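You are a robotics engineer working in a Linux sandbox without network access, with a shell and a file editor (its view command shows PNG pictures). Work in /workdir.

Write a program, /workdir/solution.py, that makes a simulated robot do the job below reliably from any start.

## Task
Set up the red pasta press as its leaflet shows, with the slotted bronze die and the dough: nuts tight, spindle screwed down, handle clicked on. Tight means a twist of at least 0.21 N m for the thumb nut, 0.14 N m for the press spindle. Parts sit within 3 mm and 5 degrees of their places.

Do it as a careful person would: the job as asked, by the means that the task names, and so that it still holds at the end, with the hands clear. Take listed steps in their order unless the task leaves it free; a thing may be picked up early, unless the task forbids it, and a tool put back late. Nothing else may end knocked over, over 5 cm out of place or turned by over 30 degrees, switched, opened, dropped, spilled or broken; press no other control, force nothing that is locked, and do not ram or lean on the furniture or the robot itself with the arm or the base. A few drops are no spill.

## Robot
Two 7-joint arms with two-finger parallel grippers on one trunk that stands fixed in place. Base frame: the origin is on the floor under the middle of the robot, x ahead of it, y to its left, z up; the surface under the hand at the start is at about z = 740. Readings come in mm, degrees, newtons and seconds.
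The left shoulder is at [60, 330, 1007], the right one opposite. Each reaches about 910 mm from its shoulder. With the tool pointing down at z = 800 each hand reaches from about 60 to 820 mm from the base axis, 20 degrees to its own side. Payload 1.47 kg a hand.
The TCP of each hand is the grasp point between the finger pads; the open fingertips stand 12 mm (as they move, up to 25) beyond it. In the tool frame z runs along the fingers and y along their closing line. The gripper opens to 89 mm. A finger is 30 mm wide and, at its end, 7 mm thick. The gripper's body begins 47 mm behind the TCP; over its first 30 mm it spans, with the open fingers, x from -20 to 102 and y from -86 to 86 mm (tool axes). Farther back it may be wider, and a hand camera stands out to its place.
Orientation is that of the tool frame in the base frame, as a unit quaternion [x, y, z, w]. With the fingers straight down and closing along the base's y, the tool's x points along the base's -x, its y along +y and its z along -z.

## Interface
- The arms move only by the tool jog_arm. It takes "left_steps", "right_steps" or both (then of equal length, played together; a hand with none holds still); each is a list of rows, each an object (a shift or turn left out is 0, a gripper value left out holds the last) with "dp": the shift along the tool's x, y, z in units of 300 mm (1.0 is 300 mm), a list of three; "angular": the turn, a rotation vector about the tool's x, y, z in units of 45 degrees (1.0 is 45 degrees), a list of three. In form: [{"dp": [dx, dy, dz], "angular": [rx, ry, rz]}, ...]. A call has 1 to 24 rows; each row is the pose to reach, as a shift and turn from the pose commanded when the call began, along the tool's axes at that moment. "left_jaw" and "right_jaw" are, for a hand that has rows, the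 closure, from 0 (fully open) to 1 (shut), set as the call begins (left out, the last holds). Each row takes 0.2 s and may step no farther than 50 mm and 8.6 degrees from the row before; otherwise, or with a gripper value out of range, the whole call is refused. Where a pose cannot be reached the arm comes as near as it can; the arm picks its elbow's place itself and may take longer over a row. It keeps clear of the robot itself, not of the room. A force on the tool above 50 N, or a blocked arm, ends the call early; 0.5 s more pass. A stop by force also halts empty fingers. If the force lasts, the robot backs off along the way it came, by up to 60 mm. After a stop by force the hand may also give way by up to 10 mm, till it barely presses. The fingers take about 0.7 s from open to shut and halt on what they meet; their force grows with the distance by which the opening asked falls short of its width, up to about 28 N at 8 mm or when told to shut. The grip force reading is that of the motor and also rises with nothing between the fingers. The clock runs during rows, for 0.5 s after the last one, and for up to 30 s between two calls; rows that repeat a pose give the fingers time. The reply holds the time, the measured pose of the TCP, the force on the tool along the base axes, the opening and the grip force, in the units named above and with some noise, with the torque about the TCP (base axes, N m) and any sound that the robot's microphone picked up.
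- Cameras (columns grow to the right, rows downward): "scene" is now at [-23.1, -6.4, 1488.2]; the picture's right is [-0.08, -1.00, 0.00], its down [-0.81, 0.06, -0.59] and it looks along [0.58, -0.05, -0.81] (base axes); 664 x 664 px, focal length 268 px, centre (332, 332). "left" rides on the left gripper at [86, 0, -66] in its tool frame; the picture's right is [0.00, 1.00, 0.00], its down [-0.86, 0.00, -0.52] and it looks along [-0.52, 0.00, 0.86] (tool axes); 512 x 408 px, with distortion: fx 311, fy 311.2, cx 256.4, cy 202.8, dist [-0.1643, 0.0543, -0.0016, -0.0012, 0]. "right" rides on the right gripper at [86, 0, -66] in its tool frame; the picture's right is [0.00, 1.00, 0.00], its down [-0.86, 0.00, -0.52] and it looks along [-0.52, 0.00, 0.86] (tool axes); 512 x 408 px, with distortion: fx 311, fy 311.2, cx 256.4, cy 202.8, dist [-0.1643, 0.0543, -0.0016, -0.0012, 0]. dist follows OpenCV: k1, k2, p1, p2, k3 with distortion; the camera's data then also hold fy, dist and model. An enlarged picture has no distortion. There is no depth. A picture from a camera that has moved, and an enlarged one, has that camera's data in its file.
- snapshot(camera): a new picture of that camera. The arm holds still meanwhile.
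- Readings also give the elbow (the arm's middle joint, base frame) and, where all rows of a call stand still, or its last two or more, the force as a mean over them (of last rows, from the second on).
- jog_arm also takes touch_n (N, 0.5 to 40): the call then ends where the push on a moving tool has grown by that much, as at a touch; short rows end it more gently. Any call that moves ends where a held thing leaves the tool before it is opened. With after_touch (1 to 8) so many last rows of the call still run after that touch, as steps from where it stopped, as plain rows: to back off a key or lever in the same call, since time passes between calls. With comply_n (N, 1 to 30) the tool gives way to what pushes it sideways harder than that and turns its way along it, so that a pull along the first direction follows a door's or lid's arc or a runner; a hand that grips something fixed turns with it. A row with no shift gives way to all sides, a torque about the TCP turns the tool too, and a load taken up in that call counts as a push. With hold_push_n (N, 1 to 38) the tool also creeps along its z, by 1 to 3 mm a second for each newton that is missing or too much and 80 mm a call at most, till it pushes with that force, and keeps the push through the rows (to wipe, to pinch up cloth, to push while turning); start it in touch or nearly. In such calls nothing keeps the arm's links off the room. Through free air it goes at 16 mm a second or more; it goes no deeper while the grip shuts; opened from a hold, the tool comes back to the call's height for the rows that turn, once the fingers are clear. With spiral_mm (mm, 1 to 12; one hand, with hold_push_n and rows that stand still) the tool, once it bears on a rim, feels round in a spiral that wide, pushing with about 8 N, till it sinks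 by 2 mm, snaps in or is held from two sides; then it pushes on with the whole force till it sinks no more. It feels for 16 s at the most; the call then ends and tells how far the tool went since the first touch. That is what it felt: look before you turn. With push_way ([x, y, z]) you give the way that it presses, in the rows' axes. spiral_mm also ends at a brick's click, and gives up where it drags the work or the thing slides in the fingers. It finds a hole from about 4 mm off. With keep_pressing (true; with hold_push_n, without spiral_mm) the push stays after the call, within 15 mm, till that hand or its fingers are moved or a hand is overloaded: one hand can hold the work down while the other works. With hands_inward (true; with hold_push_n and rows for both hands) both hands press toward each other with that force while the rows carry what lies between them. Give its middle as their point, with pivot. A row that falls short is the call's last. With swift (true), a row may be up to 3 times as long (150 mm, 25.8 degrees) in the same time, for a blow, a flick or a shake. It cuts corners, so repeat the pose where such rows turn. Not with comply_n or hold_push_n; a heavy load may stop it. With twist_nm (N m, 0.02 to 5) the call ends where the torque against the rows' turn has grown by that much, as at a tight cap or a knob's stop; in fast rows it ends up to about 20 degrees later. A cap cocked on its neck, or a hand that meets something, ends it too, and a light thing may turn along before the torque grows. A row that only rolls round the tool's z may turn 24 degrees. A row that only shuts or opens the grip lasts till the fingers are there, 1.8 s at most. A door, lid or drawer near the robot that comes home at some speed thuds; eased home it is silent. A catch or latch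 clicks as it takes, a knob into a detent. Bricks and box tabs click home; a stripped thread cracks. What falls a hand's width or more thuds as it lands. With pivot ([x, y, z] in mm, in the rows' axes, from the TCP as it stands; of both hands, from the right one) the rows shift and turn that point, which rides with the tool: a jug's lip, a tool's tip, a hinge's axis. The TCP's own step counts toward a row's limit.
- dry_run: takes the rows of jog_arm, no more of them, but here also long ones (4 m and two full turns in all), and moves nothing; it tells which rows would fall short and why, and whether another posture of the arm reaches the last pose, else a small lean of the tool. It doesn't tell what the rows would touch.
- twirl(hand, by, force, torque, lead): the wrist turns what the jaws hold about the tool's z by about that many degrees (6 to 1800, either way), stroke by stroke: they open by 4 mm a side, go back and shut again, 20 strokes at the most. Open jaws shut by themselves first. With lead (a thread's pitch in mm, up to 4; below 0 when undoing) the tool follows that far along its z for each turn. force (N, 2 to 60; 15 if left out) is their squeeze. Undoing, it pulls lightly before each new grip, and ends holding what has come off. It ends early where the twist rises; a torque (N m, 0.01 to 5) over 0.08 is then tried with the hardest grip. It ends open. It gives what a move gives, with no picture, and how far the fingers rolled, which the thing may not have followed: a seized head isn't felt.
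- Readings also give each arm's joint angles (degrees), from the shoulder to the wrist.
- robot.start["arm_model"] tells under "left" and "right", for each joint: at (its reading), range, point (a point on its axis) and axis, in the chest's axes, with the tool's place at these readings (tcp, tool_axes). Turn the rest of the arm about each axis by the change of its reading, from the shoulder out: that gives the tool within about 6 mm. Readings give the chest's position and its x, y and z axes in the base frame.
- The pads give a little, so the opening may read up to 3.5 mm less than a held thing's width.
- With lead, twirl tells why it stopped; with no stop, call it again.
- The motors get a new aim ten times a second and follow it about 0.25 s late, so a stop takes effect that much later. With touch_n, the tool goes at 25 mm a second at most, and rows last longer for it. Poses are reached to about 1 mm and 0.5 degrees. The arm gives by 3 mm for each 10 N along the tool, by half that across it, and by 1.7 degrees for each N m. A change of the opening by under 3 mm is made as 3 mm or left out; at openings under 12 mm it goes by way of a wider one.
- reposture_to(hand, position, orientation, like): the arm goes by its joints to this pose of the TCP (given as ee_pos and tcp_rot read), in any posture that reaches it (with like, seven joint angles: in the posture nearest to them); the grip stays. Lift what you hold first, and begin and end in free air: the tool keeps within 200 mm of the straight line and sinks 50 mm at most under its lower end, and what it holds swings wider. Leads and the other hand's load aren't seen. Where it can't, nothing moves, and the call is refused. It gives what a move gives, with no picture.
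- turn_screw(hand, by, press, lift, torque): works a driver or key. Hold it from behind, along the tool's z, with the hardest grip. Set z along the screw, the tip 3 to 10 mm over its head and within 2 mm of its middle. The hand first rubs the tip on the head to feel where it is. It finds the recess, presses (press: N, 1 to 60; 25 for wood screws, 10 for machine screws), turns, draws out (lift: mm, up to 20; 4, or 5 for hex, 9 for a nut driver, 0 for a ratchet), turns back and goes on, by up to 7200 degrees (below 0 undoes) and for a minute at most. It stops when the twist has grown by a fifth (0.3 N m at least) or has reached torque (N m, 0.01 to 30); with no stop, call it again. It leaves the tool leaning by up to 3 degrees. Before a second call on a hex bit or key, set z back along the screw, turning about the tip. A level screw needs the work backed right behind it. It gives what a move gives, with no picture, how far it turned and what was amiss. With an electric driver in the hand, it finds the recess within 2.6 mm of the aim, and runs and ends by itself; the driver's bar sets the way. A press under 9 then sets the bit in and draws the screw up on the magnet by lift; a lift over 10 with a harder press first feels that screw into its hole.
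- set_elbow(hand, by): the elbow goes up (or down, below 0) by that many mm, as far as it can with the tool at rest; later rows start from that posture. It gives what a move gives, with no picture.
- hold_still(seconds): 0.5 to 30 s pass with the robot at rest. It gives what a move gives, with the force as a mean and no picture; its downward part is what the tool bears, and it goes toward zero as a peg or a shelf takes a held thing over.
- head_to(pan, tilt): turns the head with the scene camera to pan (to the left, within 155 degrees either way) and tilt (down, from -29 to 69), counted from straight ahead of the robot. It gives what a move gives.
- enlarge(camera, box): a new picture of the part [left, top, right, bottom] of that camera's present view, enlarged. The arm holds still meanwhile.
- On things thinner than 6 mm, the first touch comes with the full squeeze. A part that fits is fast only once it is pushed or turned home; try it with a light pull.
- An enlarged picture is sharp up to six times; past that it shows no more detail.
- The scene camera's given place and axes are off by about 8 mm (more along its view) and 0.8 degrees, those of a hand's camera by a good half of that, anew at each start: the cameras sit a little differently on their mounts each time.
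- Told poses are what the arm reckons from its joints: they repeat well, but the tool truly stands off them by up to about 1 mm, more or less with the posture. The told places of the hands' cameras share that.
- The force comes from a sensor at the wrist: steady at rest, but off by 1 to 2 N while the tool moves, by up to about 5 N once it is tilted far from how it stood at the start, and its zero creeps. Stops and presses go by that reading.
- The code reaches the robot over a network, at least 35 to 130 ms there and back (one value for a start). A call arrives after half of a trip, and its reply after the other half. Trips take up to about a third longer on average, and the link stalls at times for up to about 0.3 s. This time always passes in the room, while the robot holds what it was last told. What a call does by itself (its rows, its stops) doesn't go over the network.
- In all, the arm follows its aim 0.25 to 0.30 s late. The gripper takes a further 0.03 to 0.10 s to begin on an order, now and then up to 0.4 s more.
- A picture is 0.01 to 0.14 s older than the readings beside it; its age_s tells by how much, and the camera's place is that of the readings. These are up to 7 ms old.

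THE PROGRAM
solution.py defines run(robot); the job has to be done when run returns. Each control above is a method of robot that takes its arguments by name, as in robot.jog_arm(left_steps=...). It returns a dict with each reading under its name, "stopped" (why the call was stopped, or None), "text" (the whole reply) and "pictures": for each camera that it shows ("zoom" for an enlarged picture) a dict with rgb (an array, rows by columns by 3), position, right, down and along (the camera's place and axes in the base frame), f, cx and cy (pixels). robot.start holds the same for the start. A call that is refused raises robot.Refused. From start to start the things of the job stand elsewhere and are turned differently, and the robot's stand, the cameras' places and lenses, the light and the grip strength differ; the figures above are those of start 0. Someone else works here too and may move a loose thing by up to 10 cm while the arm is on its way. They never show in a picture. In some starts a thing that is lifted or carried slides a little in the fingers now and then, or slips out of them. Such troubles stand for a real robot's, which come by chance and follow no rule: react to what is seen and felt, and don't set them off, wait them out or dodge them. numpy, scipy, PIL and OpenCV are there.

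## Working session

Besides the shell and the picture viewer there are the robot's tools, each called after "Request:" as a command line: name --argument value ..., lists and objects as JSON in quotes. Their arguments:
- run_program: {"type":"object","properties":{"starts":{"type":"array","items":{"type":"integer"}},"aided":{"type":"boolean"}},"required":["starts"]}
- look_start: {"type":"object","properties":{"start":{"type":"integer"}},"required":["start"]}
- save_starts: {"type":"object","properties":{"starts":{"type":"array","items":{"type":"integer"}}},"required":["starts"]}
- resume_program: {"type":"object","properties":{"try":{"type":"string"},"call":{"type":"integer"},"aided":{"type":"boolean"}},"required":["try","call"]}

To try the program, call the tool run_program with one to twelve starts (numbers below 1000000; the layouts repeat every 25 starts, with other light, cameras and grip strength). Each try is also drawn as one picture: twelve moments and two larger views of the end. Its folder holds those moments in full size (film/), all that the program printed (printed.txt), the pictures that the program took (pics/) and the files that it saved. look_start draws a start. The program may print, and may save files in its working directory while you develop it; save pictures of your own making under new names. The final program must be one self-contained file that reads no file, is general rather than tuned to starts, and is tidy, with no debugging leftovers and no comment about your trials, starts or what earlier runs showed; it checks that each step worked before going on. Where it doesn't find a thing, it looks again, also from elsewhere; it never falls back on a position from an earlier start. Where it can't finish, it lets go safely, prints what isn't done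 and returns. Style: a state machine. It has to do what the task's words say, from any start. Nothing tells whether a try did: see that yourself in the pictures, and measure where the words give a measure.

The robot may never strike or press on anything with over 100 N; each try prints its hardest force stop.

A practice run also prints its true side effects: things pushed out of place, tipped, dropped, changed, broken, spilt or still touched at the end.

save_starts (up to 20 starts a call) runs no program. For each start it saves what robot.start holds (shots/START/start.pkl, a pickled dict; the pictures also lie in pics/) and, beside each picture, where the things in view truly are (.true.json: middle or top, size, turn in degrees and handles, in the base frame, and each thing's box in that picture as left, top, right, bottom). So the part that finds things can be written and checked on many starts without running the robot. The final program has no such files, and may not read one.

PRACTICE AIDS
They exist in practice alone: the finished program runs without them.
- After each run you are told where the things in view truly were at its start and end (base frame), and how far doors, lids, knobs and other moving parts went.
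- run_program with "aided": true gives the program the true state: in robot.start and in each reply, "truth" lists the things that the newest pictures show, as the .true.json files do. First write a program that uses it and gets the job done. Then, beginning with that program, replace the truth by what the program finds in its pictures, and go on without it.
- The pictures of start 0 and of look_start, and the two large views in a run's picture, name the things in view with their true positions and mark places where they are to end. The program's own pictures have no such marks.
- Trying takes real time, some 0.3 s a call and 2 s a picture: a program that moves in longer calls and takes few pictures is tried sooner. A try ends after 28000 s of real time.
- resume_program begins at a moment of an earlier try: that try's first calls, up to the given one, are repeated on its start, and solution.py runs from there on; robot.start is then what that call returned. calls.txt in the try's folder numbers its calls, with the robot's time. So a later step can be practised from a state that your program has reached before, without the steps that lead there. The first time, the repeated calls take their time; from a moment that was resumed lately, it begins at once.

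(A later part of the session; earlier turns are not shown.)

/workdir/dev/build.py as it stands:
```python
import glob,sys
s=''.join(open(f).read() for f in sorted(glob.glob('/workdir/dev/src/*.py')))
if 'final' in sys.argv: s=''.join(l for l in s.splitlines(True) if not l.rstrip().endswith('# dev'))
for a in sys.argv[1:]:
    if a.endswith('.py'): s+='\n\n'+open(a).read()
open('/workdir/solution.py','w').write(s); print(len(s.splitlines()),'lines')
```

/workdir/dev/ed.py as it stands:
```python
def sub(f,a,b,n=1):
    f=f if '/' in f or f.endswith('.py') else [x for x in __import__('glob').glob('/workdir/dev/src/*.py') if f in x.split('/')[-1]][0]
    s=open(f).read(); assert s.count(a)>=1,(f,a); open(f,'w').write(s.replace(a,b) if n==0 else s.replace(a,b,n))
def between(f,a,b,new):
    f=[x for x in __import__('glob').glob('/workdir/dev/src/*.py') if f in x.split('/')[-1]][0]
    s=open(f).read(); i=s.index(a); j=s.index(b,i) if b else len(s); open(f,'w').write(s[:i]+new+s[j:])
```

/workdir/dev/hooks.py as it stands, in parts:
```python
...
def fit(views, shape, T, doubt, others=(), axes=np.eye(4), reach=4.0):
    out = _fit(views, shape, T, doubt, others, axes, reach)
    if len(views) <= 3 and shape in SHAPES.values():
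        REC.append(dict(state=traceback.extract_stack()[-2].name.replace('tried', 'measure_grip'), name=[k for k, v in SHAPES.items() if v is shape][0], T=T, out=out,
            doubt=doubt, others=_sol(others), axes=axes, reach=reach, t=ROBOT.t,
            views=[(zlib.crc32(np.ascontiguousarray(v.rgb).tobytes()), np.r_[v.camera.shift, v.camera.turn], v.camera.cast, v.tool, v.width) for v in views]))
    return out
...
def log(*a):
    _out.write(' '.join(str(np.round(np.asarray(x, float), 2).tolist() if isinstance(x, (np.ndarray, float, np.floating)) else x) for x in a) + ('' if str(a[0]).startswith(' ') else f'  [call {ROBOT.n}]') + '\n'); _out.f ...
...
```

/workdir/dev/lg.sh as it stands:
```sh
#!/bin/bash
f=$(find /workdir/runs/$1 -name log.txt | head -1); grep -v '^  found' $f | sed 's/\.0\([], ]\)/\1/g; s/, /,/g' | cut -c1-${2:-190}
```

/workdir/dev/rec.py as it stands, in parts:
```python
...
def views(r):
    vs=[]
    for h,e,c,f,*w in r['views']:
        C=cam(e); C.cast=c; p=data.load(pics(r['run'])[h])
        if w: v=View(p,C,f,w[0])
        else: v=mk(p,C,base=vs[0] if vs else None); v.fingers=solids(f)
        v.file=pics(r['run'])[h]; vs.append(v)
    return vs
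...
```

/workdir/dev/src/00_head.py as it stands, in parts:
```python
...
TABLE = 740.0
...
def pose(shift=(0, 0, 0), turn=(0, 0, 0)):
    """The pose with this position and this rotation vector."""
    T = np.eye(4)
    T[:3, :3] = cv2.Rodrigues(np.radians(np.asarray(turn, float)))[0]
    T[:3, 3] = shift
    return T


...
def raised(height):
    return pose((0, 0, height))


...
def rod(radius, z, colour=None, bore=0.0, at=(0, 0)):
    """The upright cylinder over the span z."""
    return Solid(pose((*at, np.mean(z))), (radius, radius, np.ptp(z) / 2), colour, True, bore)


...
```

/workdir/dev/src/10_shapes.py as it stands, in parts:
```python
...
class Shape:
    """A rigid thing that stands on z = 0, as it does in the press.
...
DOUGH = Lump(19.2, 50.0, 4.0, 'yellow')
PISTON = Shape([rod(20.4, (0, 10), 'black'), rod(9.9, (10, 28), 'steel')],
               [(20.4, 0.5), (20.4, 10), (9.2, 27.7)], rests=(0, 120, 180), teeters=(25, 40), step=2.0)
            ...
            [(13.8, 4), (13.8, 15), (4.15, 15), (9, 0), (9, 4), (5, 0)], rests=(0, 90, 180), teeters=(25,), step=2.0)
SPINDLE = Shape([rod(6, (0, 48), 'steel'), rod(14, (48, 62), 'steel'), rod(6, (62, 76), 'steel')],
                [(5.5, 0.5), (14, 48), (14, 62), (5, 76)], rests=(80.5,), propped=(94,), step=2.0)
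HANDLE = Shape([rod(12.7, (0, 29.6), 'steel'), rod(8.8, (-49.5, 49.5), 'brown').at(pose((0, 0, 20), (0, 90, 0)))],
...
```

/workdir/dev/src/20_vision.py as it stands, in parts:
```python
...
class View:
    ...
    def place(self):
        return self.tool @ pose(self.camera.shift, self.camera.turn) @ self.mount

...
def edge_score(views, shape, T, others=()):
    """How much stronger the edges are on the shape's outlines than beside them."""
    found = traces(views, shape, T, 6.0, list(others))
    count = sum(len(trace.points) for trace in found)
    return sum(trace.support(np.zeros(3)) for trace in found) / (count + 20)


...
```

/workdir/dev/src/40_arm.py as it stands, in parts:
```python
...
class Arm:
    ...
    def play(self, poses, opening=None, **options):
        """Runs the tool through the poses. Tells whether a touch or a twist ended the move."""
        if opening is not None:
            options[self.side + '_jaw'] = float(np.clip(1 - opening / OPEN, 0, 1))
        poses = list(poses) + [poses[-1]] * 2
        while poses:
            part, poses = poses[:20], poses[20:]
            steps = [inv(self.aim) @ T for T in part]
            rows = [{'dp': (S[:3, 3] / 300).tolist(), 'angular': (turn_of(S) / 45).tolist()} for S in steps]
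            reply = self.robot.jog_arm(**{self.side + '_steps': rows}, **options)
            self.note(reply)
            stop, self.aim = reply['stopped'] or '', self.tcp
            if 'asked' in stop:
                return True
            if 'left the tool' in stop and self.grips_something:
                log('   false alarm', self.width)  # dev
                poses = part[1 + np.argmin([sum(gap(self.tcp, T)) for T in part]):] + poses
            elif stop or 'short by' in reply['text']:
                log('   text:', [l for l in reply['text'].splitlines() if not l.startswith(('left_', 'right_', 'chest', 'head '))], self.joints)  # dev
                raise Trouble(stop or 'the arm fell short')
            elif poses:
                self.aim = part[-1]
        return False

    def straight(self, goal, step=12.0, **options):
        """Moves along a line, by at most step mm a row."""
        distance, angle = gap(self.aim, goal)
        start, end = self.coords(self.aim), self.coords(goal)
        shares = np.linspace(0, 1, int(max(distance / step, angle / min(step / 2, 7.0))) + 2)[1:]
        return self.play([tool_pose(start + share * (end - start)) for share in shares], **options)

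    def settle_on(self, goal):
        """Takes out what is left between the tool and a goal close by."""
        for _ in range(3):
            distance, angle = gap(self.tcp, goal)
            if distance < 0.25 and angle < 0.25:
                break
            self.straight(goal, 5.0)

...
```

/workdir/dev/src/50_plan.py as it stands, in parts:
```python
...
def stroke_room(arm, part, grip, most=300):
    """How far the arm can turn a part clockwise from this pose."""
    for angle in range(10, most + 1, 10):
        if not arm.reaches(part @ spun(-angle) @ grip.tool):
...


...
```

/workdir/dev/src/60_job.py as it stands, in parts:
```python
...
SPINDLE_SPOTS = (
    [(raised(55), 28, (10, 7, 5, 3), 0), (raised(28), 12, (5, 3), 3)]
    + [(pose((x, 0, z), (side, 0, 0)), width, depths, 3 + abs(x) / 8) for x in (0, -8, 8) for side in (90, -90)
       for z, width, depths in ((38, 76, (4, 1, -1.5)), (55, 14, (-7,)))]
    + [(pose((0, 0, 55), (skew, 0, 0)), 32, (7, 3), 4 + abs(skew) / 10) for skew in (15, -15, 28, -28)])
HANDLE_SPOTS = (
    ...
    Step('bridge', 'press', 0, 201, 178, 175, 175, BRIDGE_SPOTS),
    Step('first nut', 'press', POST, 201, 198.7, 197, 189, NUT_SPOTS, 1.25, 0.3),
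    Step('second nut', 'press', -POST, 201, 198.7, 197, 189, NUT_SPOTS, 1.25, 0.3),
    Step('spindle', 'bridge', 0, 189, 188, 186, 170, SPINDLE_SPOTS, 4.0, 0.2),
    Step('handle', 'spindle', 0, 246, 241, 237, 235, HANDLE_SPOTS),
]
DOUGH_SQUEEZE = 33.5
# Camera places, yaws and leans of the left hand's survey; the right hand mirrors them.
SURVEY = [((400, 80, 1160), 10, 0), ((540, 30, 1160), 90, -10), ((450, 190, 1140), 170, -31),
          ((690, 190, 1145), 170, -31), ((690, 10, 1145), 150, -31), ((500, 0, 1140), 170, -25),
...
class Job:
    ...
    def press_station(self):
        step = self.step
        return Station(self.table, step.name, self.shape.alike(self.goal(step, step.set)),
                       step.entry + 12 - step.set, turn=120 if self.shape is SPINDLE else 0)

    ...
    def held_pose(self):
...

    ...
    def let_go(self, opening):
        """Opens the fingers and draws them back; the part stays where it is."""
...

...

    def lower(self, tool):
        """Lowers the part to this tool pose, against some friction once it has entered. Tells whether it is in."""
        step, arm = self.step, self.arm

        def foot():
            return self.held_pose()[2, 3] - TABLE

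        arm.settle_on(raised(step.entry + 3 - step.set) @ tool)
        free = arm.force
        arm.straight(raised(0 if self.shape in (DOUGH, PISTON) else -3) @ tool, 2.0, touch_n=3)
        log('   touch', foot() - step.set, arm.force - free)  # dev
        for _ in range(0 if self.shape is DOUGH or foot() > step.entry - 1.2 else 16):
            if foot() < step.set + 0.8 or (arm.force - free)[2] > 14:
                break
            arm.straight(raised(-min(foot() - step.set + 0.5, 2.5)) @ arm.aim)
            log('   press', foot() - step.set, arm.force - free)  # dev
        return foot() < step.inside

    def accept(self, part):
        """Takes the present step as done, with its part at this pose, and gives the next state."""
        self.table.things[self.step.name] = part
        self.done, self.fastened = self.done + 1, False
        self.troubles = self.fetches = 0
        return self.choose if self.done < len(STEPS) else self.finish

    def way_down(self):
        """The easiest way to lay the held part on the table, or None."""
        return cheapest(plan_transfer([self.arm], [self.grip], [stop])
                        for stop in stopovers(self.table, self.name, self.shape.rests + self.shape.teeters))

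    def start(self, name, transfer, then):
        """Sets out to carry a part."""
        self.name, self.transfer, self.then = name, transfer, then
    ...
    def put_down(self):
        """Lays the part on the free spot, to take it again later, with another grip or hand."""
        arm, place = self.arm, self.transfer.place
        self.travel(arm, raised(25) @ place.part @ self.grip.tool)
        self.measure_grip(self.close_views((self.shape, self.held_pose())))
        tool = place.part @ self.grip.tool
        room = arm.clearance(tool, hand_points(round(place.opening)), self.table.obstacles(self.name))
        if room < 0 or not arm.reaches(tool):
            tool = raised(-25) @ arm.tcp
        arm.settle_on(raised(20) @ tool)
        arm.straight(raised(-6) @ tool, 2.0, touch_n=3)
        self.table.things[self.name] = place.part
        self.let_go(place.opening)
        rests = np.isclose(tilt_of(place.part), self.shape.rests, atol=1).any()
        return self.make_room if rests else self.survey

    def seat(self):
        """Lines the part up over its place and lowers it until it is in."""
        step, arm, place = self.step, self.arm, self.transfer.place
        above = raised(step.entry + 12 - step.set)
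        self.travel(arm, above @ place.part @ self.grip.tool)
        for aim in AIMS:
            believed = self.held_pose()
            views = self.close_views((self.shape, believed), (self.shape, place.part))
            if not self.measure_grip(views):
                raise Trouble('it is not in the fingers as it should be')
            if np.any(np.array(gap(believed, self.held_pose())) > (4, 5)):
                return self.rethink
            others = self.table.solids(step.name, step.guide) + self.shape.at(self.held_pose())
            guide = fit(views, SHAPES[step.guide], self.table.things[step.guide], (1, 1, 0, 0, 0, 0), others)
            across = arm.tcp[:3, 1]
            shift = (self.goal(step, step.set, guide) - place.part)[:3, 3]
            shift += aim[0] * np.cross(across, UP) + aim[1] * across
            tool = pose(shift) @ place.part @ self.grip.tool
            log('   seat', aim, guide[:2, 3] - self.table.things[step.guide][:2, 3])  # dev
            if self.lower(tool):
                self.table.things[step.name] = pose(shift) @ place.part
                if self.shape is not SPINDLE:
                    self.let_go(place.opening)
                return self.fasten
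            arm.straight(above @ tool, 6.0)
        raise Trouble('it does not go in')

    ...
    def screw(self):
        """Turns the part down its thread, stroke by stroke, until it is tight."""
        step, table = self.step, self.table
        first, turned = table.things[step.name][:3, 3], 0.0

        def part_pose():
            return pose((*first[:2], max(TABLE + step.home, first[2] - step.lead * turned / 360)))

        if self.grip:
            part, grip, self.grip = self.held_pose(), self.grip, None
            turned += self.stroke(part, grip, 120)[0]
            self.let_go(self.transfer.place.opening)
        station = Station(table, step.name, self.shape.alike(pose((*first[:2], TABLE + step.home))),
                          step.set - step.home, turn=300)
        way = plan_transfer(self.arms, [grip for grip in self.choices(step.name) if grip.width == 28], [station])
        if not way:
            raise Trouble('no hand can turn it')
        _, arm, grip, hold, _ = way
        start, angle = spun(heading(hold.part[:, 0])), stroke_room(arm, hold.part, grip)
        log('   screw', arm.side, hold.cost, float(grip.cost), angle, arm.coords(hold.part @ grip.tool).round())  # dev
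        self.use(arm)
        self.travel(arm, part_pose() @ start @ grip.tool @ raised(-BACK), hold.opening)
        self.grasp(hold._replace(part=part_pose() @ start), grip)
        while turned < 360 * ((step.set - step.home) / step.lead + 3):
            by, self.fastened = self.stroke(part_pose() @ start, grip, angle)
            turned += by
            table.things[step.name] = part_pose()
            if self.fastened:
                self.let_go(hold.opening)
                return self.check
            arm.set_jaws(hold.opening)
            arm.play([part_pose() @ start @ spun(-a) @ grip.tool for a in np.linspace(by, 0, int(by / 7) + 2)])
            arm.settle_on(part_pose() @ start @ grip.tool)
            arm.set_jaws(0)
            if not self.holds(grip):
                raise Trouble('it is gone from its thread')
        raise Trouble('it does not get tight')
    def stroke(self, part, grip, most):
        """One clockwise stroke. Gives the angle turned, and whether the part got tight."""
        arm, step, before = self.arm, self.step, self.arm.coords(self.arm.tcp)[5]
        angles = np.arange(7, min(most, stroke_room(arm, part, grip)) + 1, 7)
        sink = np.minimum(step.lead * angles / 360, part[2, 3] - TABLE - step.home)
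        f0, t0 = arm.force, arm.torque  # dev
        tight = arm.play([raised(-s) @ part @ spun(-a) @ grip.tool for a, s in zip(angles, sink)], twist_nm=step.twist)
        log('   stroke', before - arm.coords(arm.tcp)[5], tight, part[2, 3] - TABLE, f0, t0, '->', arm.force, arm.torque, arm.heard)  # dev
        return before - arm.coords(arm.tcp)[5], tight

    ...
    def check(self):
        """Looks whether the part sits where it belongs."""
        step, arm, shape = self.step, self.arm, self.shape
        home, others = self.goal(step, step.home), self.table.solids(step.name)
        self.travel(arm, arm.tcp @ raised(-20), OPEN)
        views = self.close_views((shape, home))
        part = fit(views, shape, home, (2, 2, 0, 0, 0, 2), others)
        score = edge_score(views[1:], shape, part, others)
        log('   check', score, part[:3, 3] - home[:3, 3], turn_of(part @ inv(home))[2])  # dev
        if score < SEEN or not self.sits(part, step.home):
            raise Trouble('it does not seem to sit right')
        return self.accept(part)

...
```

```bash
cd /workdir/dev; python3 - <<'E'
from ed import *
sub('shapes',"""SPINDLE = Shape([rod(6, (0, 48), 'steel'), rod(14, (48, 62), 'steel'), rod(6, (62, 76), 'steel')],
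                [(5.5, 0.5), (14, 48), (14, 62), (5, 76)], rests=(80.5,), propped=(94,), step=2.0)""",
"""SPINDLE = Shape([rod(6, (0, 50.5), 'steel'), rod(14, (50.5, 64.2), 'steel'), rod(6, (64.2, 76), 'steel')],
                [(5.5, 0.5), (14, 50.5), (14, 64.2), (4.8, 76)], rests=(81,), propped=(94,), step=2.0)""")
sub('job',"[(raised(55), 28, (10, 7, 5, 3), 0)","[(raised(57), 28, (10, 7, 5, 3), 0)")
sub('job',"(55, 14, (-7,))","(57, 14, (-7,))")
sub('job',"pose((0, 0, 55), (skew","pose((0, 0, 57), (skew")
sub('job',"NUT_SPOTS, 1.25, 0.3)","NUT_SPOTS, 1.25, 0.32)",0)
sub('job',"189, 188, 186, 170, SPINDLE_SPOTS, 4.0, 0.2)","189, 189, 186, 170, SPINDLE_SPOTS, 4.0, 0.23)")
sub('job',"201, 198.7, 197, 189","201, 200, 197, 189",0)
sub('job',"turn=120 if self.shape is SPINDLE else 0)","turn=90 if step.lead else 0)")
between('job',"    def lower(self, tool):","    def accept",'''    def lower(self, tool):
        """Lowers the part to this tool pose, against some friction once it has entered. Tells whether it is in."""
        step, arm = self.step, self.arm
        free, near = arm.force, raised(step.entry + 3 - step.set) @ tool
        beyond = 0 if self.shape in (DOUGH, PISTON) else 8 if step.lead else 3

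        def foot():
            return self.held_pose()[2, 3] - TABLE

        def load():
            return (arm.force - free)[2]

        arm.settle_on(raised(9) @ near)
        if not arm.straight(near, 3.0, touch_n=3):
            arm.settle_on(near)
            arm.straight(raised(-beyond) @ tool, 2.0, touch_n=3)
        log('   touch', foot() - step.set, arm.force - free)  # dev
        for _ in range(0 if self.shape is DOUGH or foot() > step.entry - 1.2 else 16):
            if foot() < step.set + 0.8 or load() > (5 if step.lead else 14):
                break
            arm.straight(raised(-min(foot() - step.set + 0.5, 2.5)) @ arm.aim)
            log('   press', foot() - step.set, arm.force - free)  # dev
        if not step.lead:
            return foot() < step.inside
        # A thread that has caught resists a light pull.
        arm.straight(raised(min(0, load() - 3) * GIVE) @ arm.aim)
        self.stroke(self.held_pose(), self.grip, 90)
        arm.straight(raised((load() + 8) * GIVE) @ arm.aim)
        log('   pull', foot() - step.set, arm.force - free)  # dev
        return load() < -4

''')
sub('job',"DOUGH_SQUEEZE = 33.5\n","DOUGH_SQUEEZE = 33.5\nGIVE = 0.3  # mm that the arm yields for each newton\n")
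sub('job',"""                if self.shape is not SPINDLE:
                    self.let_go(place.opening)
                return self.fasten
            arm.straight(above @ tool, 6.0)
""","""                self.let_go(place.opening)
                return self.fasten
            arm.straight(raised(8) @ arm.aim, 4.0)
            arm.straight(above @ tool)
""")
sub('job',"""        if self.grip:
            part, grip, self.grip = self.held_pose(), self.grip, None
            turned += self.stroke(part, grip, 120)[0]
            self.let_go(self.transfer.place.opening)
""","")
sub('job',"""            by, self.fastened = self.stroke(part_pose() @ start, grip, angle)
            turned += by
            table.things[step.name] = part_pose()
            if self.fastened:
""","""            by, stopped = self.stroke(part_pose() @ start, grip, angle)
            turned += by
            table.things[step.name], self.fastened = part_pose(), stopped and by < 20
            if self.fastened:
""")
sub('job','"""Turns the part down its thread, stroke by stroke, until it is tight."""','"""Turns the part down its thread, stroke by stroke, until a new stroke meets the full twist at once."""')
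sub('job','"""One clockwise stroke. Gives the angle turned, and whether the part got tight."""','"""One clockwise stroke that begins slowly. Gives the angle turned, and whether the twist ended it."""')
sub('job',"        angles = np.arange(7, min(most, stroke_room(arm, part, grip)) + 1, 7)\n","        angles = np.r_[2, 4, 6, 8, 11, 15, np.arange(20, min(most, stroke_room(arm, part, grip)) + 1, 7)]\n")
sub('job',"""        part = fit(views, shape, home, (2, 2, 0, 0, 0, 2), others)
        score = edge_score(views[1:], shape, part, others)
""","""        part = home if shape is DOUGH else fit(views, shape, home, (2, 2, 0, 0, 0, 2), others)
        score = (colour_score if shape is DOUGH else edge_score)(views[1:], shape, part, others)
""")
sub('arm',"        poses = list(poses) + [poses[-1]] * 2\n","        poses, held = list(poses) + [poses[-1]] * 2, self.width if opening is None else opening\n")
sub('arm',"if 'left the tool' in stop and self.grips_something:","if 'left the tool' in stop and self.grips_something and self.width > held - 3:")
E
grep -n 'stroke(' src/60_job.py; python3 build.py hooks.py
```

```text
221:        self.stroke(self.held_pose(), self.grip, 90)
418:            by, stopped = self.stroke(part_pose() @ start, grip, angle)
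432:    def stroke(self, part, grip, most):
1719 lines
```

Request:
run_program --starts '[0,1,3,4,6,7,9,10,11,12]'

```text
start 0: the program ran to its end; ended at 1531 s after 687 calls; force stops 0; side effects: none; picture: runs/027_start0/film.png
truly, at the start (base frame, mm): slotted bronze die middle [590.0, 172.0, 749.0], turned 7.0 degrees; press barrel middle [673.0, 192.0, 777.0], turned -169.0 degrees; pasta dough middle [717.0, 64.0, 765.0], turned -72.0 degrees; press piston middle [477.0, 146.0, 754.0], turned 152.0 degrees; press bridge middle [377.0, -6.0, 747.0], turned 24.0 degrees; thumb nut middle [566.0, -137.0, 773.0], turned 100.0 degrees; thumb nut middle [577.0, -196.0, 773.0], turned 100.0 degrees; press spindle middle [476.0, -170.0, 752.0], turned -179.0 degrees; press handle middle [709.0, -141.0, 781.0], turned -80.0 degrees; four-hole die middle [495.0, 230.0, 749.0], turned -90.0 degrees; smoked duck chunk middle [499.0, 324.0, 762.0], turned 87.0 degrees; smoked duck chunk middle [573.0, 324.0, 762.0], turned 77.0 degrees; press parts block middle [640.0, -154.0, 758.0], turned -80.0 degrees
truly, at the end (base frame, mm): press barrel middle [641.0, 40.0, 859.0], turned 150.0 degrees; press piston middle [641.0, 40.0, 896.0], turned 142.0 degrees; press bridge middle [641.0, 40.0, 922.0], turned -90.0 degrees; thumb nut middle [640.0, -15.0, 936.0], turned 37.0 degrees; thumb nut middle [640.0, 95.0, 936.0], turned 70.0 degrees; press spindle middle [641.0, 40.0, 948.0], turned 164.0 degrees; press handle middle [641.0, 40.0, 990.0], turned -90.0 degrees; smoked duck chunk middle [499.0, 324.0, 762.0], turned 87.0 degrees; smoked duck chunk middle [536.0, 376.0, 762.0], turned -103.0 degrees; smoked duck chunk middle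 [573.0, 324.0, 762.0], turned 77.0 degrees; four-hole die middle [495.0, 230.0, 749.0], turned -90.0 degrees; smoked duck chunk middle [610.0, 376.0, 762.0], turned 104.0 degrees
343 first nut: stopped in row 14 (left hand): the held thing left the tool; the commanded pose is now the measured one
727 second nut: stopped in row 17 (right hand): the held thing left the tool; the commanded pose is now the measured one
1191 spindle: stopped in row 5 (left hand): the held thing left the tool; the commanded pose is now the measured one
1531 The press is set up.

start 1: the program ran to its end; ended at 1635 s after 714 calls; force stops 0; side effects: none; picture: runs/027_start1/film.png
truly, at the start (base frame, mm): slotted bronze die middle [620.0, 190.0, 749.0], turned -179.0 degrees; press barrel middle [421.0, 50.0, 777.0], turned -94.0 degrees; pasta dough middle [719.0, 142.0, 765.0], turned 8.0 degrees; press piston middle [407.0, -58.0, 754.0], turned 47.0 degrees; press bridge middle [517.0, 80.0, 747.0], turned 112.0 degrees; thumb nut middle [584.0, -82.0, 773.0], turned 79.0 degrees; thumb nut middle [573.0, -141.0, 773.0], turned 79.0 degrees; press handle middle [716.0, -139.0, 781.0], turned -101.0 degrees; four-hole die middle [495.0, 230.0, 749.0], turned -90.0 degrees
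truly, at the end (base frame, mm): press barrel middle [640.0, 39.0, 859.0], turned -94.0 degrees; press piston middle [640.0, 38.0, 896.0], turned 66.0 degrees; press bridge middle [640.0, 39.0, 922.0], turned 90.0 degrees; thumb nut middle [640.0, -15.0, 936.0], turned 11.0 degrees; thumb nut middle [640.0, 95.0, 936.0], turned 27.0 degrees; press spindle middle [640.0, 39.0, 949.0], turned 145.0 degrees; press handle middle [640.0, 39.0, 990.0], turned -90.0 degrees; smoked duck chunk middle [499.0, 324.0, 762.0], turned 87.0 degrees; smoked duck chunk middle [536.0, 376.0, 762.0], turned -103.0 degrees; smoked duck chunk middle [573.0, 324.0, 762.0], turned 77.0 degrees; four-hole die middle [495.0, 230.0, 749.0], turned -90.0 degrees; smoked duck chunk middle [610.0, 376.0, 762.0], turned 104.0 degrees
202 dough: stopped in row 4 (left hand): the held thing left the tool; the commanded pose is now the measured one
464 first nut: stopped in row 15 (left hand): the held thing left the tool; the commanded pose is now the measured one
1275 spindle: stopped in row 16 (left hand): the held thing left the tool; the commanded pose is now the measured one
1634 The press is set up.

start 3: the program ran to its end; ended at 465 s after 231 calls; force stops 0; side effects: none; picture: runs/027_start3/film.png
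truly, at the start (base frame, mm): slotted bronze die middle [550.0, 180.0, 749.0], turned -171.0 degrees; press barrel middle [608.0, 279.0, 777.0], turned 163.0 degrees; pasta dough middle [440.0, 63.0, 765.0], turned 92.0 degrees; press piston middle [539.0, 58.0, 754.0], turned -32.0 degrees; press bridge middle [722.0, 113.0, 747.0], turned 77.0 degrees; thumb nut middle [585.0, -40.0, 773.0], turned 90.0 degrees; thumb nut middle [585.0, -100.0, 773.0], turned 90.0 degrees; press spindle middle [550.0, -158.0, 752.0], turned -5.0 degrees; press handle middle [725.0, -70.0, 781.0], turned -90.0 degrees; four-hole die middle [495.0, 280.0, 749.0], turned -90.0 degrees
truly, at the end (base frame, mm): press barrel middle [641.0, 90.0, 859.0], turned 123.0 degrees; press piston middle [641.0, 90.0, 896.0], turned -12.0 degrees; press bridge middle [641.0, 91.0, 922.0], turned 90.0 degrees; thumb nut middle [638.0, -81.0, 773.0], turned 97.0 degrees; thumb nut middle [640.0, 145.0, 944.0], turned 44.0 degrees; press spindle middle [550.0, -158.0, 752.0], turned -4.0 degrees; press handle middle [725.0, -70.0, 781.0], turned -90.0 degrees; smoked duck chunk middle [499.0, 374.0, 762.0], turned 87.0 degrees; smoked duck chunk middle [536.0, 426.0, 762.0], turned -103.0 degrees; four-hole die middle [495.0, 280.0, 749.0], turned -90.0 degrees; smoked duck chunk middle [573.0, 374.0, 762.0], turned 77.0 degrees; smoked duck chunk middle [610.0, 426.0, 762.0], turned 104.0 degrees; narrow walnut board middle [610.0, 400.0, 745.0], turned -90.0 degrees
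302 first nut: it is not where it was
309 first nut: stopped in row 17 (left hand): the arm was blocked (hand on something outside); the commanded pose is now the measured one
314 first nut: stopped in row 12 (left hand): the arm was blocked (hand on something outside); the commanded pose is now the measured one
457 first nut: stopped in row 16 (left hand): the held thing left the tool; the commanded pose is now the measured one
464 Not done: first nut, second nut, spindle, handle

start 4: the program ran to its end; ended at 2118 s after 1028 calls; force stops 0; side effects: none; picture: runs/027_start4/film.png
truly, at the start (base frame, mm): slotted bronze die middle [678.0, 184.0, 749.0], turned -78.0 degrees; press barrel middle [754.0, 184.0, 777.0], turned -94.0 degrees; pasta dough middle [571.0, 113.0, 765.0], turned -114.0 degrees; press piston middle [563.0, 18.0, 754.0], turned 116.0 degrees; press bridge middle [500.0, -66.0, 747.0], turned -176.0 degrees; thumb nut middle [604.0, -140.0, 773.0], turned 78.0 degrees; thumb nut middle [591.0, -198.0, 773.0], turned 78.0 degrees; press spindle middle [509.0, -152.0, 752.0], turned 136.0 degrees; press handle middle [734.0, -199.0, 781.0], turned -102.0 degrees; four-hole die middle [545.0, 180.0, 749.0], turned -90.0 degrees; smoked duck chunk middle [549.0, 274.0, 762.0], turned 87.0 degrees
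truly, at the end (base frame, mm): press barrel middle [691.0, -10.0, 859.0], turned 166.0 degrees; press piston middle [692.0, -10.0, 896.0], turned 115.0 degrees; press bridge middle [690.0, -9.0, 922.0], turned -90.0 degrees; thumb nut middle [690.0, -65.0, 936.0], turned 76.0 degrees; thumb nut middle [690.0, 45.0, 936.0], turned 118.0 degrees; press spindle middle [690.0, -9.0, 949.0], turned -174.0 degrees; press handle middle [690.0, -9.0, 991.0], turned -89.0 degrees; smoked duck chunk middle [549.0, 274.0, 762.0], turned 87.0 degrees; smoked duck chunk middle [586.0, 326.0, 762.0], turned -103.0 degrees
383 first nut: stopped in row 11 (left hand): the held thing left the tool; the commanded pose is now the measured one
890 second nut: stopped in row 3 (right hand): the held thing left the tool; the commanded pose is now the measured one
1341 spindle: stopped in row 5 (left hand): the held thing left the tool; the commanded pose is now the measured one
1773 handle: it does not click on
1887 handle: it does not click on
2001 handle: it does not click on
2111 handle: it does not click on
2118 Not done: handle

start 6: the program ran to its end; ended at 1445 s after 620 calls; force stops 0; side effects: none; picture: runs/027_start6/film.png
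truly, at the start (base frame, mm): slotted bronze die middle [721.0, 47.0, 749.0], turned -149.0 degrees; press barrel middle [681.0, 206.0, 777.0], turned -68.0 degrees; pasta dough middle [363.0, 113.0, 765.0], turned 140.0 degrees; press piston middle [512.0, 95.0, 754.0], turned 58.0 degrees; press bridge middle [363.0, -83.0, 747.0], turned 115.0 degrees; thumb nut middle [501.0, -159.0, 773.0], turned 116.0 degrees; thumb nut middle [527.0, -213.0, 773.0], turned 116.0 degrees; press spindle middle [383.0, 34.0, 752.0], turned -45.0 degrees; press handle middle [640.0, -126.0, 781.0], turned -64.0 degrees
truly, at the end (base frame, mm): press barrel middle [640.0, 39.0, 859.0], turned -105.0 degrees; press piston middle [641.0, 40.0, 896.0], turned 68.0 degrees; press bridge middle [639.0, 39.0, 922.0], turned 90.0 degrees; thumb nut middle [640.0, 95.0, 936.0], turned 65.0 degrees; thumb nut middle [640.0, -15.0, 936.0], turned 64.0 degrees; press spindle middle [639.0, 39.0, 948.0], turned -139.0 degrees; press handle middle [639.0, 39.0, 990.0], turned -90.0 degrees; smoked duck chunk middle [499.0, 324.0, 762.0], turned 87.0 degrees; smoked duck chunk middle [536.0, 376.0, 762.0], turned -103.0 degrees; smoked duck chunk middle [573.0, 324.0, 762.0], turned 77.0 degrees; four-hole die middle [495.0, 230.0, 749.0], turned -90.0 degrees; smoked duck chunk middle [610.0, 376.0, 762.0], turned 104.0 degrees; narrow walnut board middle [610.0, 350.0, 745.0], turned -90.0 degrees
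342 first nut: stopped in row 17 (left hand): the held thing left the tool; the commanded pose is now the measured one
738 second nut: stopped in row 18 (right hand): the held thing left the tool; the commanded pose is now the measured one
1445 The press is set up.

start 7: the program ran to its end; ended at 1900 s after 811 calls; force stops 0; side effects: none; picture: runs/027_start7/film.png
truly, at the start (base frame, mm): slotted bronze die middle [577.0, 155.0, 749.0], turned -86.0 degrees; press barrel middle [626.0, 54.0, 777.0], turned 144.0 degrees; pasta dough middle [708.0, 109.0, 765.0], turned 153.0 degrees; press piston middle [499.0, -168.0, 754.0], turned 110.0 degrees; press bridge middle [435.0, -61.0, 747.0], turned 20.0 degrees; thumb nut middle [585.0, -190.0, 773.0], turned 90.0 degrees; thumb nut middle [585.0, -250.0, 773.0], turned 90.0 degrees; press spindle middle [429.0, -233.0, 752.0], turned -170.0 degrees; press handle middle [725.0, -220.0, 781.0], turned -90.0 degrees; smoked duck chunk middle [499.0, 224.0, 762.0], turned 87.0 degrees; four-hole die middle [495.0, 130.0, 749.0], turned -90.0 degrees; smoked duck chunk middle [536.0, 276.0, 762.0], turned -103.0 degrees; smoked duck chunk middle [573.0, 224.0, 762.0], turned 77.0 degrees
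truly, at the end (base frame, mm): press barrel middle [641.0, -59.0, 859.0], turned 151.0 degrees; press piston middle [641.0, -59.0, 896.0], turned 109.0 degrees; press bridge middle [640.0, -59.0, 922.0], turned 90.0 degrees; thumb nut middle [640.0, -115.0, 936.0], turned 29.0 degrees; thumb nut middle [640.0, -5.0, 936.0], turned 48.0 degrees; press spindle middle [640.0, -59.0, 948.0], turned 135.0 degrees; press handle middle [640.0, -59.0, 990.0], turned -90.0 degrees; smoked duck chunk middle [536.0, 276.0, 762.0], turned -103.0 degrees; smoked duck chunk middle [499.0, 224.0, 762.0], turned 87.0 degrees; smoked duck chunk middle [573.0, 224.0, 762.0], turned 77.0 degrees; smoked duck chunk middle [610.0, 276.0, 762.0], turned 104.0 degrees; small enamel pan middle [610.0, 450.0, 762.0], turned -90.0 degrees
152 barrel: it is not where it was
328 dough: the fingers did not shut on it
438 dough: stopped in row 4 (left hand): the held thing left the tool; the commanded pose is now the measured one
554 dough: stopped in row 4 (left hand): the held thing left the tool; the commanded pose is now the measured one
832 first nut: stopped in row 18 (right hand): the held thing left the tool; the commanded pose is now the measured one
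1224 second nut: stopped in row 13 (right hand): the held thing left the tool; the commanded pose is now the measured one
1900 The press is set up.

start 9: the program did not end by itself; ended at 237 s after 108 calls; force stops 0; side effects: pp barrel on the floor; picture: runs/027_start9/film.png
truly, at the start (base frame, mm): slotted bronze die middle [690.0, 152.0, 749.0], turned 119.0 degrees; press barrel middle [523.0, 142.0, 777.0], turned -6.0 degrees; pasta dough middle [613.0, 168.0, 765.0], turned 26.0 degrees; press piston middle [365.0, -18.0, 754.0], turned 43.0 degrees; press bridge middle [435.0, 54.0, 747.0], turned -6.0 degrees; thumb nut middle [579.0, -85.0, 773.0], turned 91.0 degrees; thumb nut middle [579.0, -145.0, 773.0], turned 91.0 degrees; press spindle middle [550.0, -196.0, 752.0], turned -35.0 degrees; press handle middle [719.0, -114.0, 781.0], turned -89.0 degrees; four-hole die middle [495.0, 230.0, 749.0], turned -90.0 degrees; smoked duck chunk middle [499.0, 324.0, 762.0], turned 87.0 degrees; smoked duck chunk middle [573.0, 324.0, 762.0], turned 77.0 degrees; smoked duck chunk middle [536.0, 376.0, 762.0], turned -103.0 degrees; press parts block middle [649.0, -115.0, 758.0], turned -89.0 degrees
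truly, at the end (base frame, mm): slotted bronze die middle [640.0, 40.0, 823.0], turned 19.0 degrees; press barrel middle [-281.0, 640.0, 27.0], turned -49.0 degrees; pasta dough middle [613.0, 168.0, 765.0], turned 26.0 degrees; press piston middle [365.0, -18.0, 754.0], turned 43.0 degrees; press bridge middle [435.0, 54.0, 747.0], turned -6.0 degrees; thumb nut middle [579.0, -85.0, 773.0], turned 91.0 degrees; thumb nut middle [579.0, -145.0, 773.0], turned 91.0 degrees; press spindle middle [550.0, -196.0, 752.0], turned -35.0 degrees; press handle middle [719.0, -114.0, 781.0], turned -89.0 degrees; press parts block middle [649.0, -115.0, 758.0], turned -89.0 degrees; napkin middle [682.0, -353.0, 757.0], its own corners [[725.0, -327.0, 741.0], [776.0, -390.0, 741.0], [659.0, -418.0, 741.0], [615.0, -265.0, 741.0]], 27% lying open; smoked duck chunk middle [499.0, 324.0, 762.0], turned 87.0 degrees; smoked duck chunk middle [536.0, 376.0, 762.0], turned -103.0 degrees; smoked duck chunk middle [573.0, 324.0, 762.0], turned 77.0 degrees; pasta press leaflet middle [869.0, 60.0, 873.0], turned -90.0 degrees; four-hole die middle [495.0, 230.0, 749.0], turned -90.0 degrees
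171 barrel: stopped in row 20 (right hand): the held thing left the tool; the commanded pose is now the measured one

start 10: the program ran to its end; ended at 1556 s after 711 calls; force stops 0; side effects: none; picture: runs/027_start10/film.png
truly, at the start (base frame, mm): slotted bronze die middle [572.0, 182.0, 749.0], turned 131.0 degrees; press barrel middle [681.0, 173.0, 777.0], turned 74.0 degrees; pasta dough middle [416.0, 158.0, 765.0], turned -87.0 degrees; press piston middle [355.0, -76.0, 754.0], turned 79.0 degrees; press bridge middle [454.0, 3.0, 747.0], turned -55.0 degrees; thumb nut middle [535.0, -114.0, 773.0], turned 93.0 degrees; thumb nut middle [538.0, -174.0, 773.0], turned 93.0 degrees; press spindle middle [547.0, 27.0, 752.0], turned -173.0 degrees; press handle middle [677.0, -137.0, 781.0], turned -87.0 degrees; press parts block middle [607.0, -140.0, 758.0], turned -87.0 degrees; four-hole die middle [495.0, 230.0, 749.0], turned -90.0 degrees; smoked duck chunk middle [499.0, 324.0, 762.0], turned 87.0 degrees; smoked duck chunk middle [573.0, 324.0, 762.0], turned 77.0 degrees; smoked duck chunk middle [536.0, 376.0, 762.0], turned -103.0 degrees; napkin middle [682.0, -353.0, 757.0], its own corners [[725.0, -327.0, 741.0], [776.0, -390.0, 741.0], [659.0, -418.0, 741.0], [615.0, -265.0, 741.0]], 27% lying open
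truly, at the end (base frame, mm): press barrel middle [640.0, 40.0, 859.0], turned 34.0 degrees; press piston middle [641.0, 39.0, 896.0], turned 99.0 degrees; press bridge middle [641.0, 40.0, 922.0], turned -90.0 degrees; thumb nut middle [640.0, 95.0, 936.0], turned 43.0 degrees; thumb nut middle [640.0, -15.0, 936.0], turned 35.0 degrees; press spindle middle [641.0, 40.0, 949.0], turned -113.0 degrees; press handle middle [641.0, 40.0, 990.0], turned -90.0 degrees; smoked duck chunk middle [499.0, 324.0, 762.0], turned 87.0 degrees; smoked duck chunk middle [536.0, 376.0, 762.0], turned -103.0 degrees; smoked duck chunk middle [573.0, 324.0, 762.0], turned 77.0 degrees; four-hole die middle [495.0, 230.0, 749.0], turned -90.0 degrees; smoked duck chunk middle [610.0, 376.0, 762.0], turned 104.0 degrees
343 first nut: stopped in row 17 (left hand): the held thing left the tool; the commanded pose is now the measured one
1215 spindle: stopped in row 5 (right hand): the held thing left the tool; the commanded pose is now the measured one
1556 The press is set up.

start 11: the program did not end by itself; ended at 62 s after 32 calls; force stops 0; side effects: none; picture: runs/027_start11/film.png
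truly, at the start (base frame, mm): slotted bronze die middle [619.0, 223.0, 749.0], turned -134.0 degrees; press barrel middle [558.0, 129.0, 777.0], turned 112.0 degrees; pasta dough middle [505.0, -177.0, 765.0], turned 13.0 degrees; press piston middle [378.0, -114.0, 754.0], turned 107.0 degrees; press bridge middle [483.0, 58.0, 747.0], turned 87.0 degrees; thumb nut middle [582.0, -91.0, 773.0], turned 94.0 degrees; thumb nut middle [586.0, -151.0, 773.0], turned 94.0 degrees; press spindle middle [386.0, 26.0, 752.0], turned 98.0 degrees; press handle middle [723.0, -111.0, 781.0], turned -86.0 degrees; four-hole die middle [495.0, 230.0, 749.0], turned -90.0 degrees; smoked duck chunk middle [499.0, 324.0, 762.0], turned 87.0 degrees; press parts block middle [654.0, -116.0, 758.0], turned -86.0 degrees
truly, at the end (base frame, mm): slotted bronze die middle [619.0, 223.0, 749.0], turned -134.0 degrees; press barrel middle [558.0, 129.0, 777.0], turned 112.0 degrees; pasta dough middle [505.0, -177.0, 765.0], turned 13.0 degrees; press piston middle [378.0, -114.0, 754.0], turned 107.0 degrees; press bridge middle [483.0, 58.0, 747.0], turned 87.0 degrees; thumb nut middle [582.0, -91.0, 773.0], turned 94.0 degrees; thumb nut middle [586.0, -151.0, 773.0], turned 94.0 degrees; press spindle middle [386.0, 26.0, 752.0], turned 98.0 degrees; press handle middle [723.0, -111.0, 781.0], turned -86.0 degrees; press parts block middle [654.0, -116.0, 758.0], turned -86.0 degrees; napkin middle [681.0, -353.0, 757.0], its own corners [[725.0, -328.0, 741.0], [775.0, -390.0, 741.0], [659.0, -418.0, 741.0], [615.0, -265.0, 741.0]], 27% lying open; smoked duck chunk middle [499.0, 324.0, 762.0], turned 87.0 degrees; smoked duck chunk middle [536.0, 376.0, 762.0],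 turned -103.0 degrees; smoked duck chunk middle [573.0, 324.0, 762.0], turned 77.0 degrees; four-hole die middle [495.0, 230.0, 749.0], turned -90.0 degrees; pasta press leaflet middle [864.0, 29.0, 873.0], turned -90.0 degrees

start 12: the program ran to its end; ended at 1942 s after 873 calls; force stops 1, the hardest at 52 N; side effects: none; picture: runs/027_start12/film.png
truly, at the start (base frame, mm): slotted bronze die middle [619.0, 251.0, 749.0], turned -170.0 degrees; press barrel middle [705.0, 241.0, 777.0], turned 29.0 degrees; pasta dough middle [537.0, 84.0, 765.0], turned 56.0 degrees; press piston middle [416.0, -25.0, 754.0], turned -179.0 degrees; press bridge middle [493.0, -65.0, 747.0], turned -87.0 degrees; thumb nut middle [558.0, -102.0, 773.0], turned 97.0 degrees; thumb nut middle [566.0, -162.0, 773.0], turned 97.0 degrees; press spindle middle [560.0, 160.0, 752.0], turned -80.0 degrees; press handle middle [701.0, -115.0, 781.0], turned -83.0 degrees; four-hole die middle [495.0, 230.0, 749.0], turned -90.0 degrees; press parts block middle [632.0, -124.0, 758.0], turned -83.0 degrees; smoked duck chunk middle [499.0, 324.0, 762.0], turned 87.0 degrees
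truly, at the end (base frame, mm): press barrel middle [641.0, 40.0, 859.0], turned 49.0 degrees; press piston middle [641.0, 39.0, 896.0], turned -159.0 degrees; press bridge middle [641.0, 39.0, 922.0], turned -90.0 degrees; thumb nut middle [640.0, 95.0, 936.0], turned 45.0 degrees; thumb nut middle [640.0, -15.0, 936.0], turned 5.0 degrees; press spindle middle [641.0, 39.0, 948.0], turned -155.0 degrees; press handle middle [641.0, 39.0, 990.0], turned -90.0 degrees; smoked duck chunk middle [499.0, 324.0, 762.0], turned 87.0 degrees; smoked duck chunk middle [536.0, 376.0, 762.0], turned -103.0 degrees; smoked duck chunk middle [573.0, 324.0, 762.0], turned 77.0 degrees; four-hole die middle [495.0, 230.0, 749.0], turned -90.0 degrees; smoked duck chunk middle [610.0, 376.0, 762.0], turned 104.0 degrees; narrow walnut board middle [610.0, 350.0, 745.0], turned -90.0 degrees
482 first nut: stopped in row 12 (left hand): the force on the tool passed its limit at 52 N (the readings are from after the stop); the commanded pose is now the measured one
485 first nut: stopped in row 5 (left hand): the held thing left the tool; the commanded pose is now the measured one
884 second nut: stopped in row 6 (right hand): the arm was blocked; the commanded pose is now the measured one
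977 second nut: stopped in row 12 (right hand): the held thing left the tool; the commanded pose is now the measured one
1336 spindle: stopped in row 6 (right hand): the held thing left the tool; the commanded pose is now the measured one
1519 spindle: stopped in row 4 (right hand): the held thing left the tool; the commanded pose is now the measured one
1780 spindle: it does not seem to sit right
1942 The press is set up.
```

```bash
cd /workdir/dev; for s in 9 11; do echo == $s; tail -n 4 /workdir/runs/027_start$s/log.txt | cut -c1-200; cat /workdir/runs/027_start$s/printed.txt | tail -3 | cut -c1-200; ls /workdir/runs/027_start$s; done; free -m; for s in 0 1 4 6 7 10 12; do echo == $s; ./lg.sh 027_start$s 100 | grep -B3 '   pull' | grep 'touch\|pull' | tail -n 8 | tr '\n' ';' | sed 's/   */ /g'; echo; done
```

```text
== 9
  found handle 0.23 [718.84, -113.97, 780.8] [-0.0, -0.0, 1.0] 0.23
  found first nut 0.3 [578.17, -85.31, 773.5] [0.0, -0.0, 1.0] 0.3
  found second nut 0.3 [578.78, -145.34, 773.5] [0.0, 0.0, 1.0] 0.3
  found dough 0.29 [612.43, 168.3, 765.0] [-0.0, -0.0, 1.0] 0.29
171 barrel: stopped in row 20 (right hand): the held thing left the tool; the commanded pose is now the measured one
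calls.txt
film
film.png
log.txt
pics
printed.txt
solution.py
== 11
  found second nut 0.27 [581.55, -90.73, 773.5] [0.0, -0.0, 1.0] 0.27
  found dough 0.35 [505.49, -177.09, 765.0] [0.0, 0.0, 1.0] 0.35
  found barrel 0.22 [558.06, 129.07, 777.5] [0.0, 0.0, 1.0] 0.22
  found spindle 0.17 [386.77, 25.9, 751.7] [-0.6, -0.78, 0.16] 0.17
calls.txt
film
film.png
log.txt
pics
printed.txt
solution.py
               total        used        free      shared  buff/cache   available
Mem:            3984         282        3790          13          71        3702
Swap:              0           0           0
== 0
 touch -0.07 [0,0.3,0.7]; pull -0.36 [6.3,-3.4,-3.4]; pull -1 [4.2,1.6,-1.6]; touch -0.22 [0,0.3,0.8]; pull -1.03 [5.4,-4.1,-1.8]; touch -0.23 [0,0.1,1.4]; pull -0.86 [5.6,-3.2,-1.7];
== 1
 touch -0.12 [0.9,0.4,-0.7]; pull -0.41 [-0.6,-0.2,-7]; touch 0.33 [0.1,0.7,-0.6]; pull -0.44 [5.8,-2.5,-2.1]; touch 0.46 [-0.4,-0.3,0.8]; pull -0.4 [2.6,-2.2,-1]; touch -0.56 [-0.5,0.4,1]; pull -1.34 [5.6,-3.7,-1.3];
== 4
 touch 4.14 [-0.1,-0.2,0.8]; pull 5.52 [0.2,-0.2,0]; touch -0.14 [0.2,0.3,0.1]; pull -0.24 [1.7,4.3,-1.2]; touch -1.15 [-0.1,-0.1,0.9]; pull -2.17 [1.2,4.1,-3.9]; touch -0.12 [-0.5,0.3,1.3]; pull -1.02 [6.3,2.5,-2.4];
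== 6
 touch -0.51 [0.2,0.6,0.8]; pull -1.01 [3.8,0.3,-2.5]; touch -0.3 [-0.4,0.3,0.7]; pull -0.59 [5.2,4.1,-1.7]; touch -0.04 [-0.4,-0.3,1.1]; pull -1.03 [0.6,1.2,-5.3];
== 7
 touch -0.7 [1,0.6,0.7]; pull -0.99 [3.6,1.4,-1.3]; pull -0.6 [0.7,0.3,-3.6]; touch -0.96 [0,-0.7,1]; pull -2.06 [-3.4,0.1,-2.6]; pull -0.36 [-0.1,-0.7,1.8]; touch 2.29 [0.3,0.3,1.1]; pull -0.1 [-3.5,0.3,-4.5];
== 10
 touch -0.79 [0.4,0.1,-0.8]; pull -1.17 [6,4.6,-2.9]; touch 1.41 [3.2,-0.4,-2.5]; pull -1.19 [13.4,4.7,-5.4]; touch -0.72 [-0.4,-0.3,-0.8]; pull -1.73 [0.8,1,-3.4]; touch 0.23 [0,0,1]; pull -0.91 [6.1,3.9,-1.6];
== 12
 touch -0.1 [-0.9,1.5,-4.2]; pull -0.29 [6.4,5,-3.9]; touch -0.1 [0.2,0.7,0.8]; pull -0.2 [6.4,3.8,-1.4]; touch -1.41 [-0.5,-0.2,0.9]; pull -2.74 [1,1.3,-3.7]; touch 0.39 [-0.2,-0.4,0.7]; pull -0.91 [-0.2,0.8,-3.7];
```

```bash
cd /workdir/dev; echo == 3; ./lg.sh 027_start3 330 | sed -n '/plan first nut/,$p' | head -14; echo == 4;  ./lg.sh 027_start4 130 | sed -n '/plan handle/,$p' | grep -v 'fasten\|choose\|make_room' | head -42;  echo == 9; ./lg.sh 027_start9 250 | sed -n '/plan barrel/,$p' | grep -v 'fasten\|choose\|make_room'
```

```text
== 3
   plan first nut left seat cost 0 0.01 0 w 28 44 44 [585,-40,793,0,0,141] [640,145,964,0,0,100]
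295.7 fetch first nut  [call 158]
   look 0.06 [-2.75,-0.77,0] [0,0,-0]
  !! first nut: it is not where it was
301.9 recover first nut  [call 162]
304.9 survey first nut  [call 164]
   text: ['t: 308.7',"left joints allow a turn about the tool's z of: [180,-200]",'stops so far: 1','stopped in row 17 (left hand): the arm was blocked (hand on something outside); the commanded pose is now the measured one'] [44.1,47.4,-16,64.6,14.3,80.4,-13.5]
  !! first nut: stopped in row 17 (left hand): the arm was blocked (hand on something outside); the commanded pose is now the measured one
308.7 recover first nut  [call 165]
311.3 survey first nut  [call 167]
   text: ['t: 314.2',"left joints allow a turn about the tool's z of: [170,-200]",'stops so far: 2','stopped in row 12 (left hand): the arm was blocked (hand on something outside); the commanded pose is now the measured one'] [42.9,49.4,-14.5,58.2,13.7,90.3,-13.8]
  !! first nut: stopped in row 12 (left hand): the arm was blocked (hand on something outside); the commanded pose is now the measured one
314.2 recover first nut  [call 168]
316.8 survey first nut  [call 170]
== 4
   plan handle right seat cost 1.5 1.96 1.99 w 26 42 42 [733,-209,799,24,-5,258] [689,-20,1010,25,0,270]
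1664.2 fetch handle  [call 771]
   look 0.31 [-1.13,-0.69,0] [-0,-0,-0.03]
   grasp 0.31 w 25.9 27.6 [0.2,0.3,-0.9]
1677.2 seat handle  [call 778]
   in hand 0.21 0.24 [2.68,-0.05,-2.33] [-0.04,-0.52,-0] w 25.9 [0.1,0.7,-1.8]
   seat (0,0) [-0.05,-0.05]
   touch 10.09 [1.5,1,0.2]
   in hand 0.22 0.22 [-0.43,-0.03,0] [-0.05,0.02,0.02] w 25.9 [0.5,0.3,-1.9]
   seat (1.2,0) [0.23,-0.11]
   touch 9.78 [0.3,0.6,-0.4]
   in hand 0.21 0.21 [0.42,0.09,-0] [-0.08,1.39,0.02] w 25.9 [0.3,0.4,-1.9]
   seat (-1.2,0) [-0.35,-0.69]
   touch 2.17 [0.3,0.1,1.2]
   press 2.1 [0.3,-0.1,3.5]
   press 2.02 [0.2,-0.4,6.8]
   press 2.03 [0.1,-0.5,8.9]
   press 1.98 [0.9,0.4,10.5]
   press 1.82 [0.5,0.2,13.4]
   press 1.53 [0.3,0.3,15.4]
1732.5 click handle  [call 822]
   push 1.79 [0.1,0,2.1] 
   push 1.69 [-0.1,0.1,3.4] 
   push 1.69 [-0.9,0.5,5.6] 
   push 1.59 [-1.2,0.8,6.6] 
   push 1.59 [-1.5,1,7.9] 
   push 1.59 [-1.5,1.1,9] 
   push 1.49 [-1.7,1.4,10.2] 
   push 1.49 [-2.3,1.8,12.3] 
   push 1.39 [-2.6,2.1,13.4] 
   push 1.39 [-3,2.5,14.5] 
   push 1.39 [-3.5,2.7,15.4] 
   push 1.19 [-4,3.3,16.3] 
   push 1.19 [-5,3.9,18.4] 
   push 1.19 [-5.1,4.1,19.2] 
   push 1.09 [-5.3,4.4,20.3] 
   push 1.09 [-5.5,4.6,21.3] 
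   push 0.99 [-5.7,4.7,22.5] 
  !! handle: it does not click on
1773.1 recover handle  [call 848]
1775.8 survey handle  [call 850]
  in press 0.24 [-0.11,0.56,2.89] [0.03,0,1]
== 9
   plan barrel right seat cost 0 0.02 0.06 w 49 65 65 [523,142,799,0,0,231] [640,41,881,-0,0,230]
144.3 fetch barrel  [call 63]
   look 0.27 [-0.2,-0.62,0] [0,-0,-0]
   grasp 1.13 w 48 28.3 [-0.5,-0.4,0.3]
165.8 seat barrel  [call 73]
   text: ['t: 170.6',"right joints allow a turn about the tool's z of: [200,-170]",'stopped in row 20 (right hand): the held thing left the tool; the commanded pose is now the measured one'] [36.2,44.9,1,43,-1,88.4,-13.2]
  !! barrel: stopped in row 20 (right hand): the held thing left the tool; the commanded pose is now the measured one
170.6 recover barrel  [call 74]
173.4 survey barrel  [call 76]
  in press 0 [2.65,2.91,8.35] [-0,-0,1]
```

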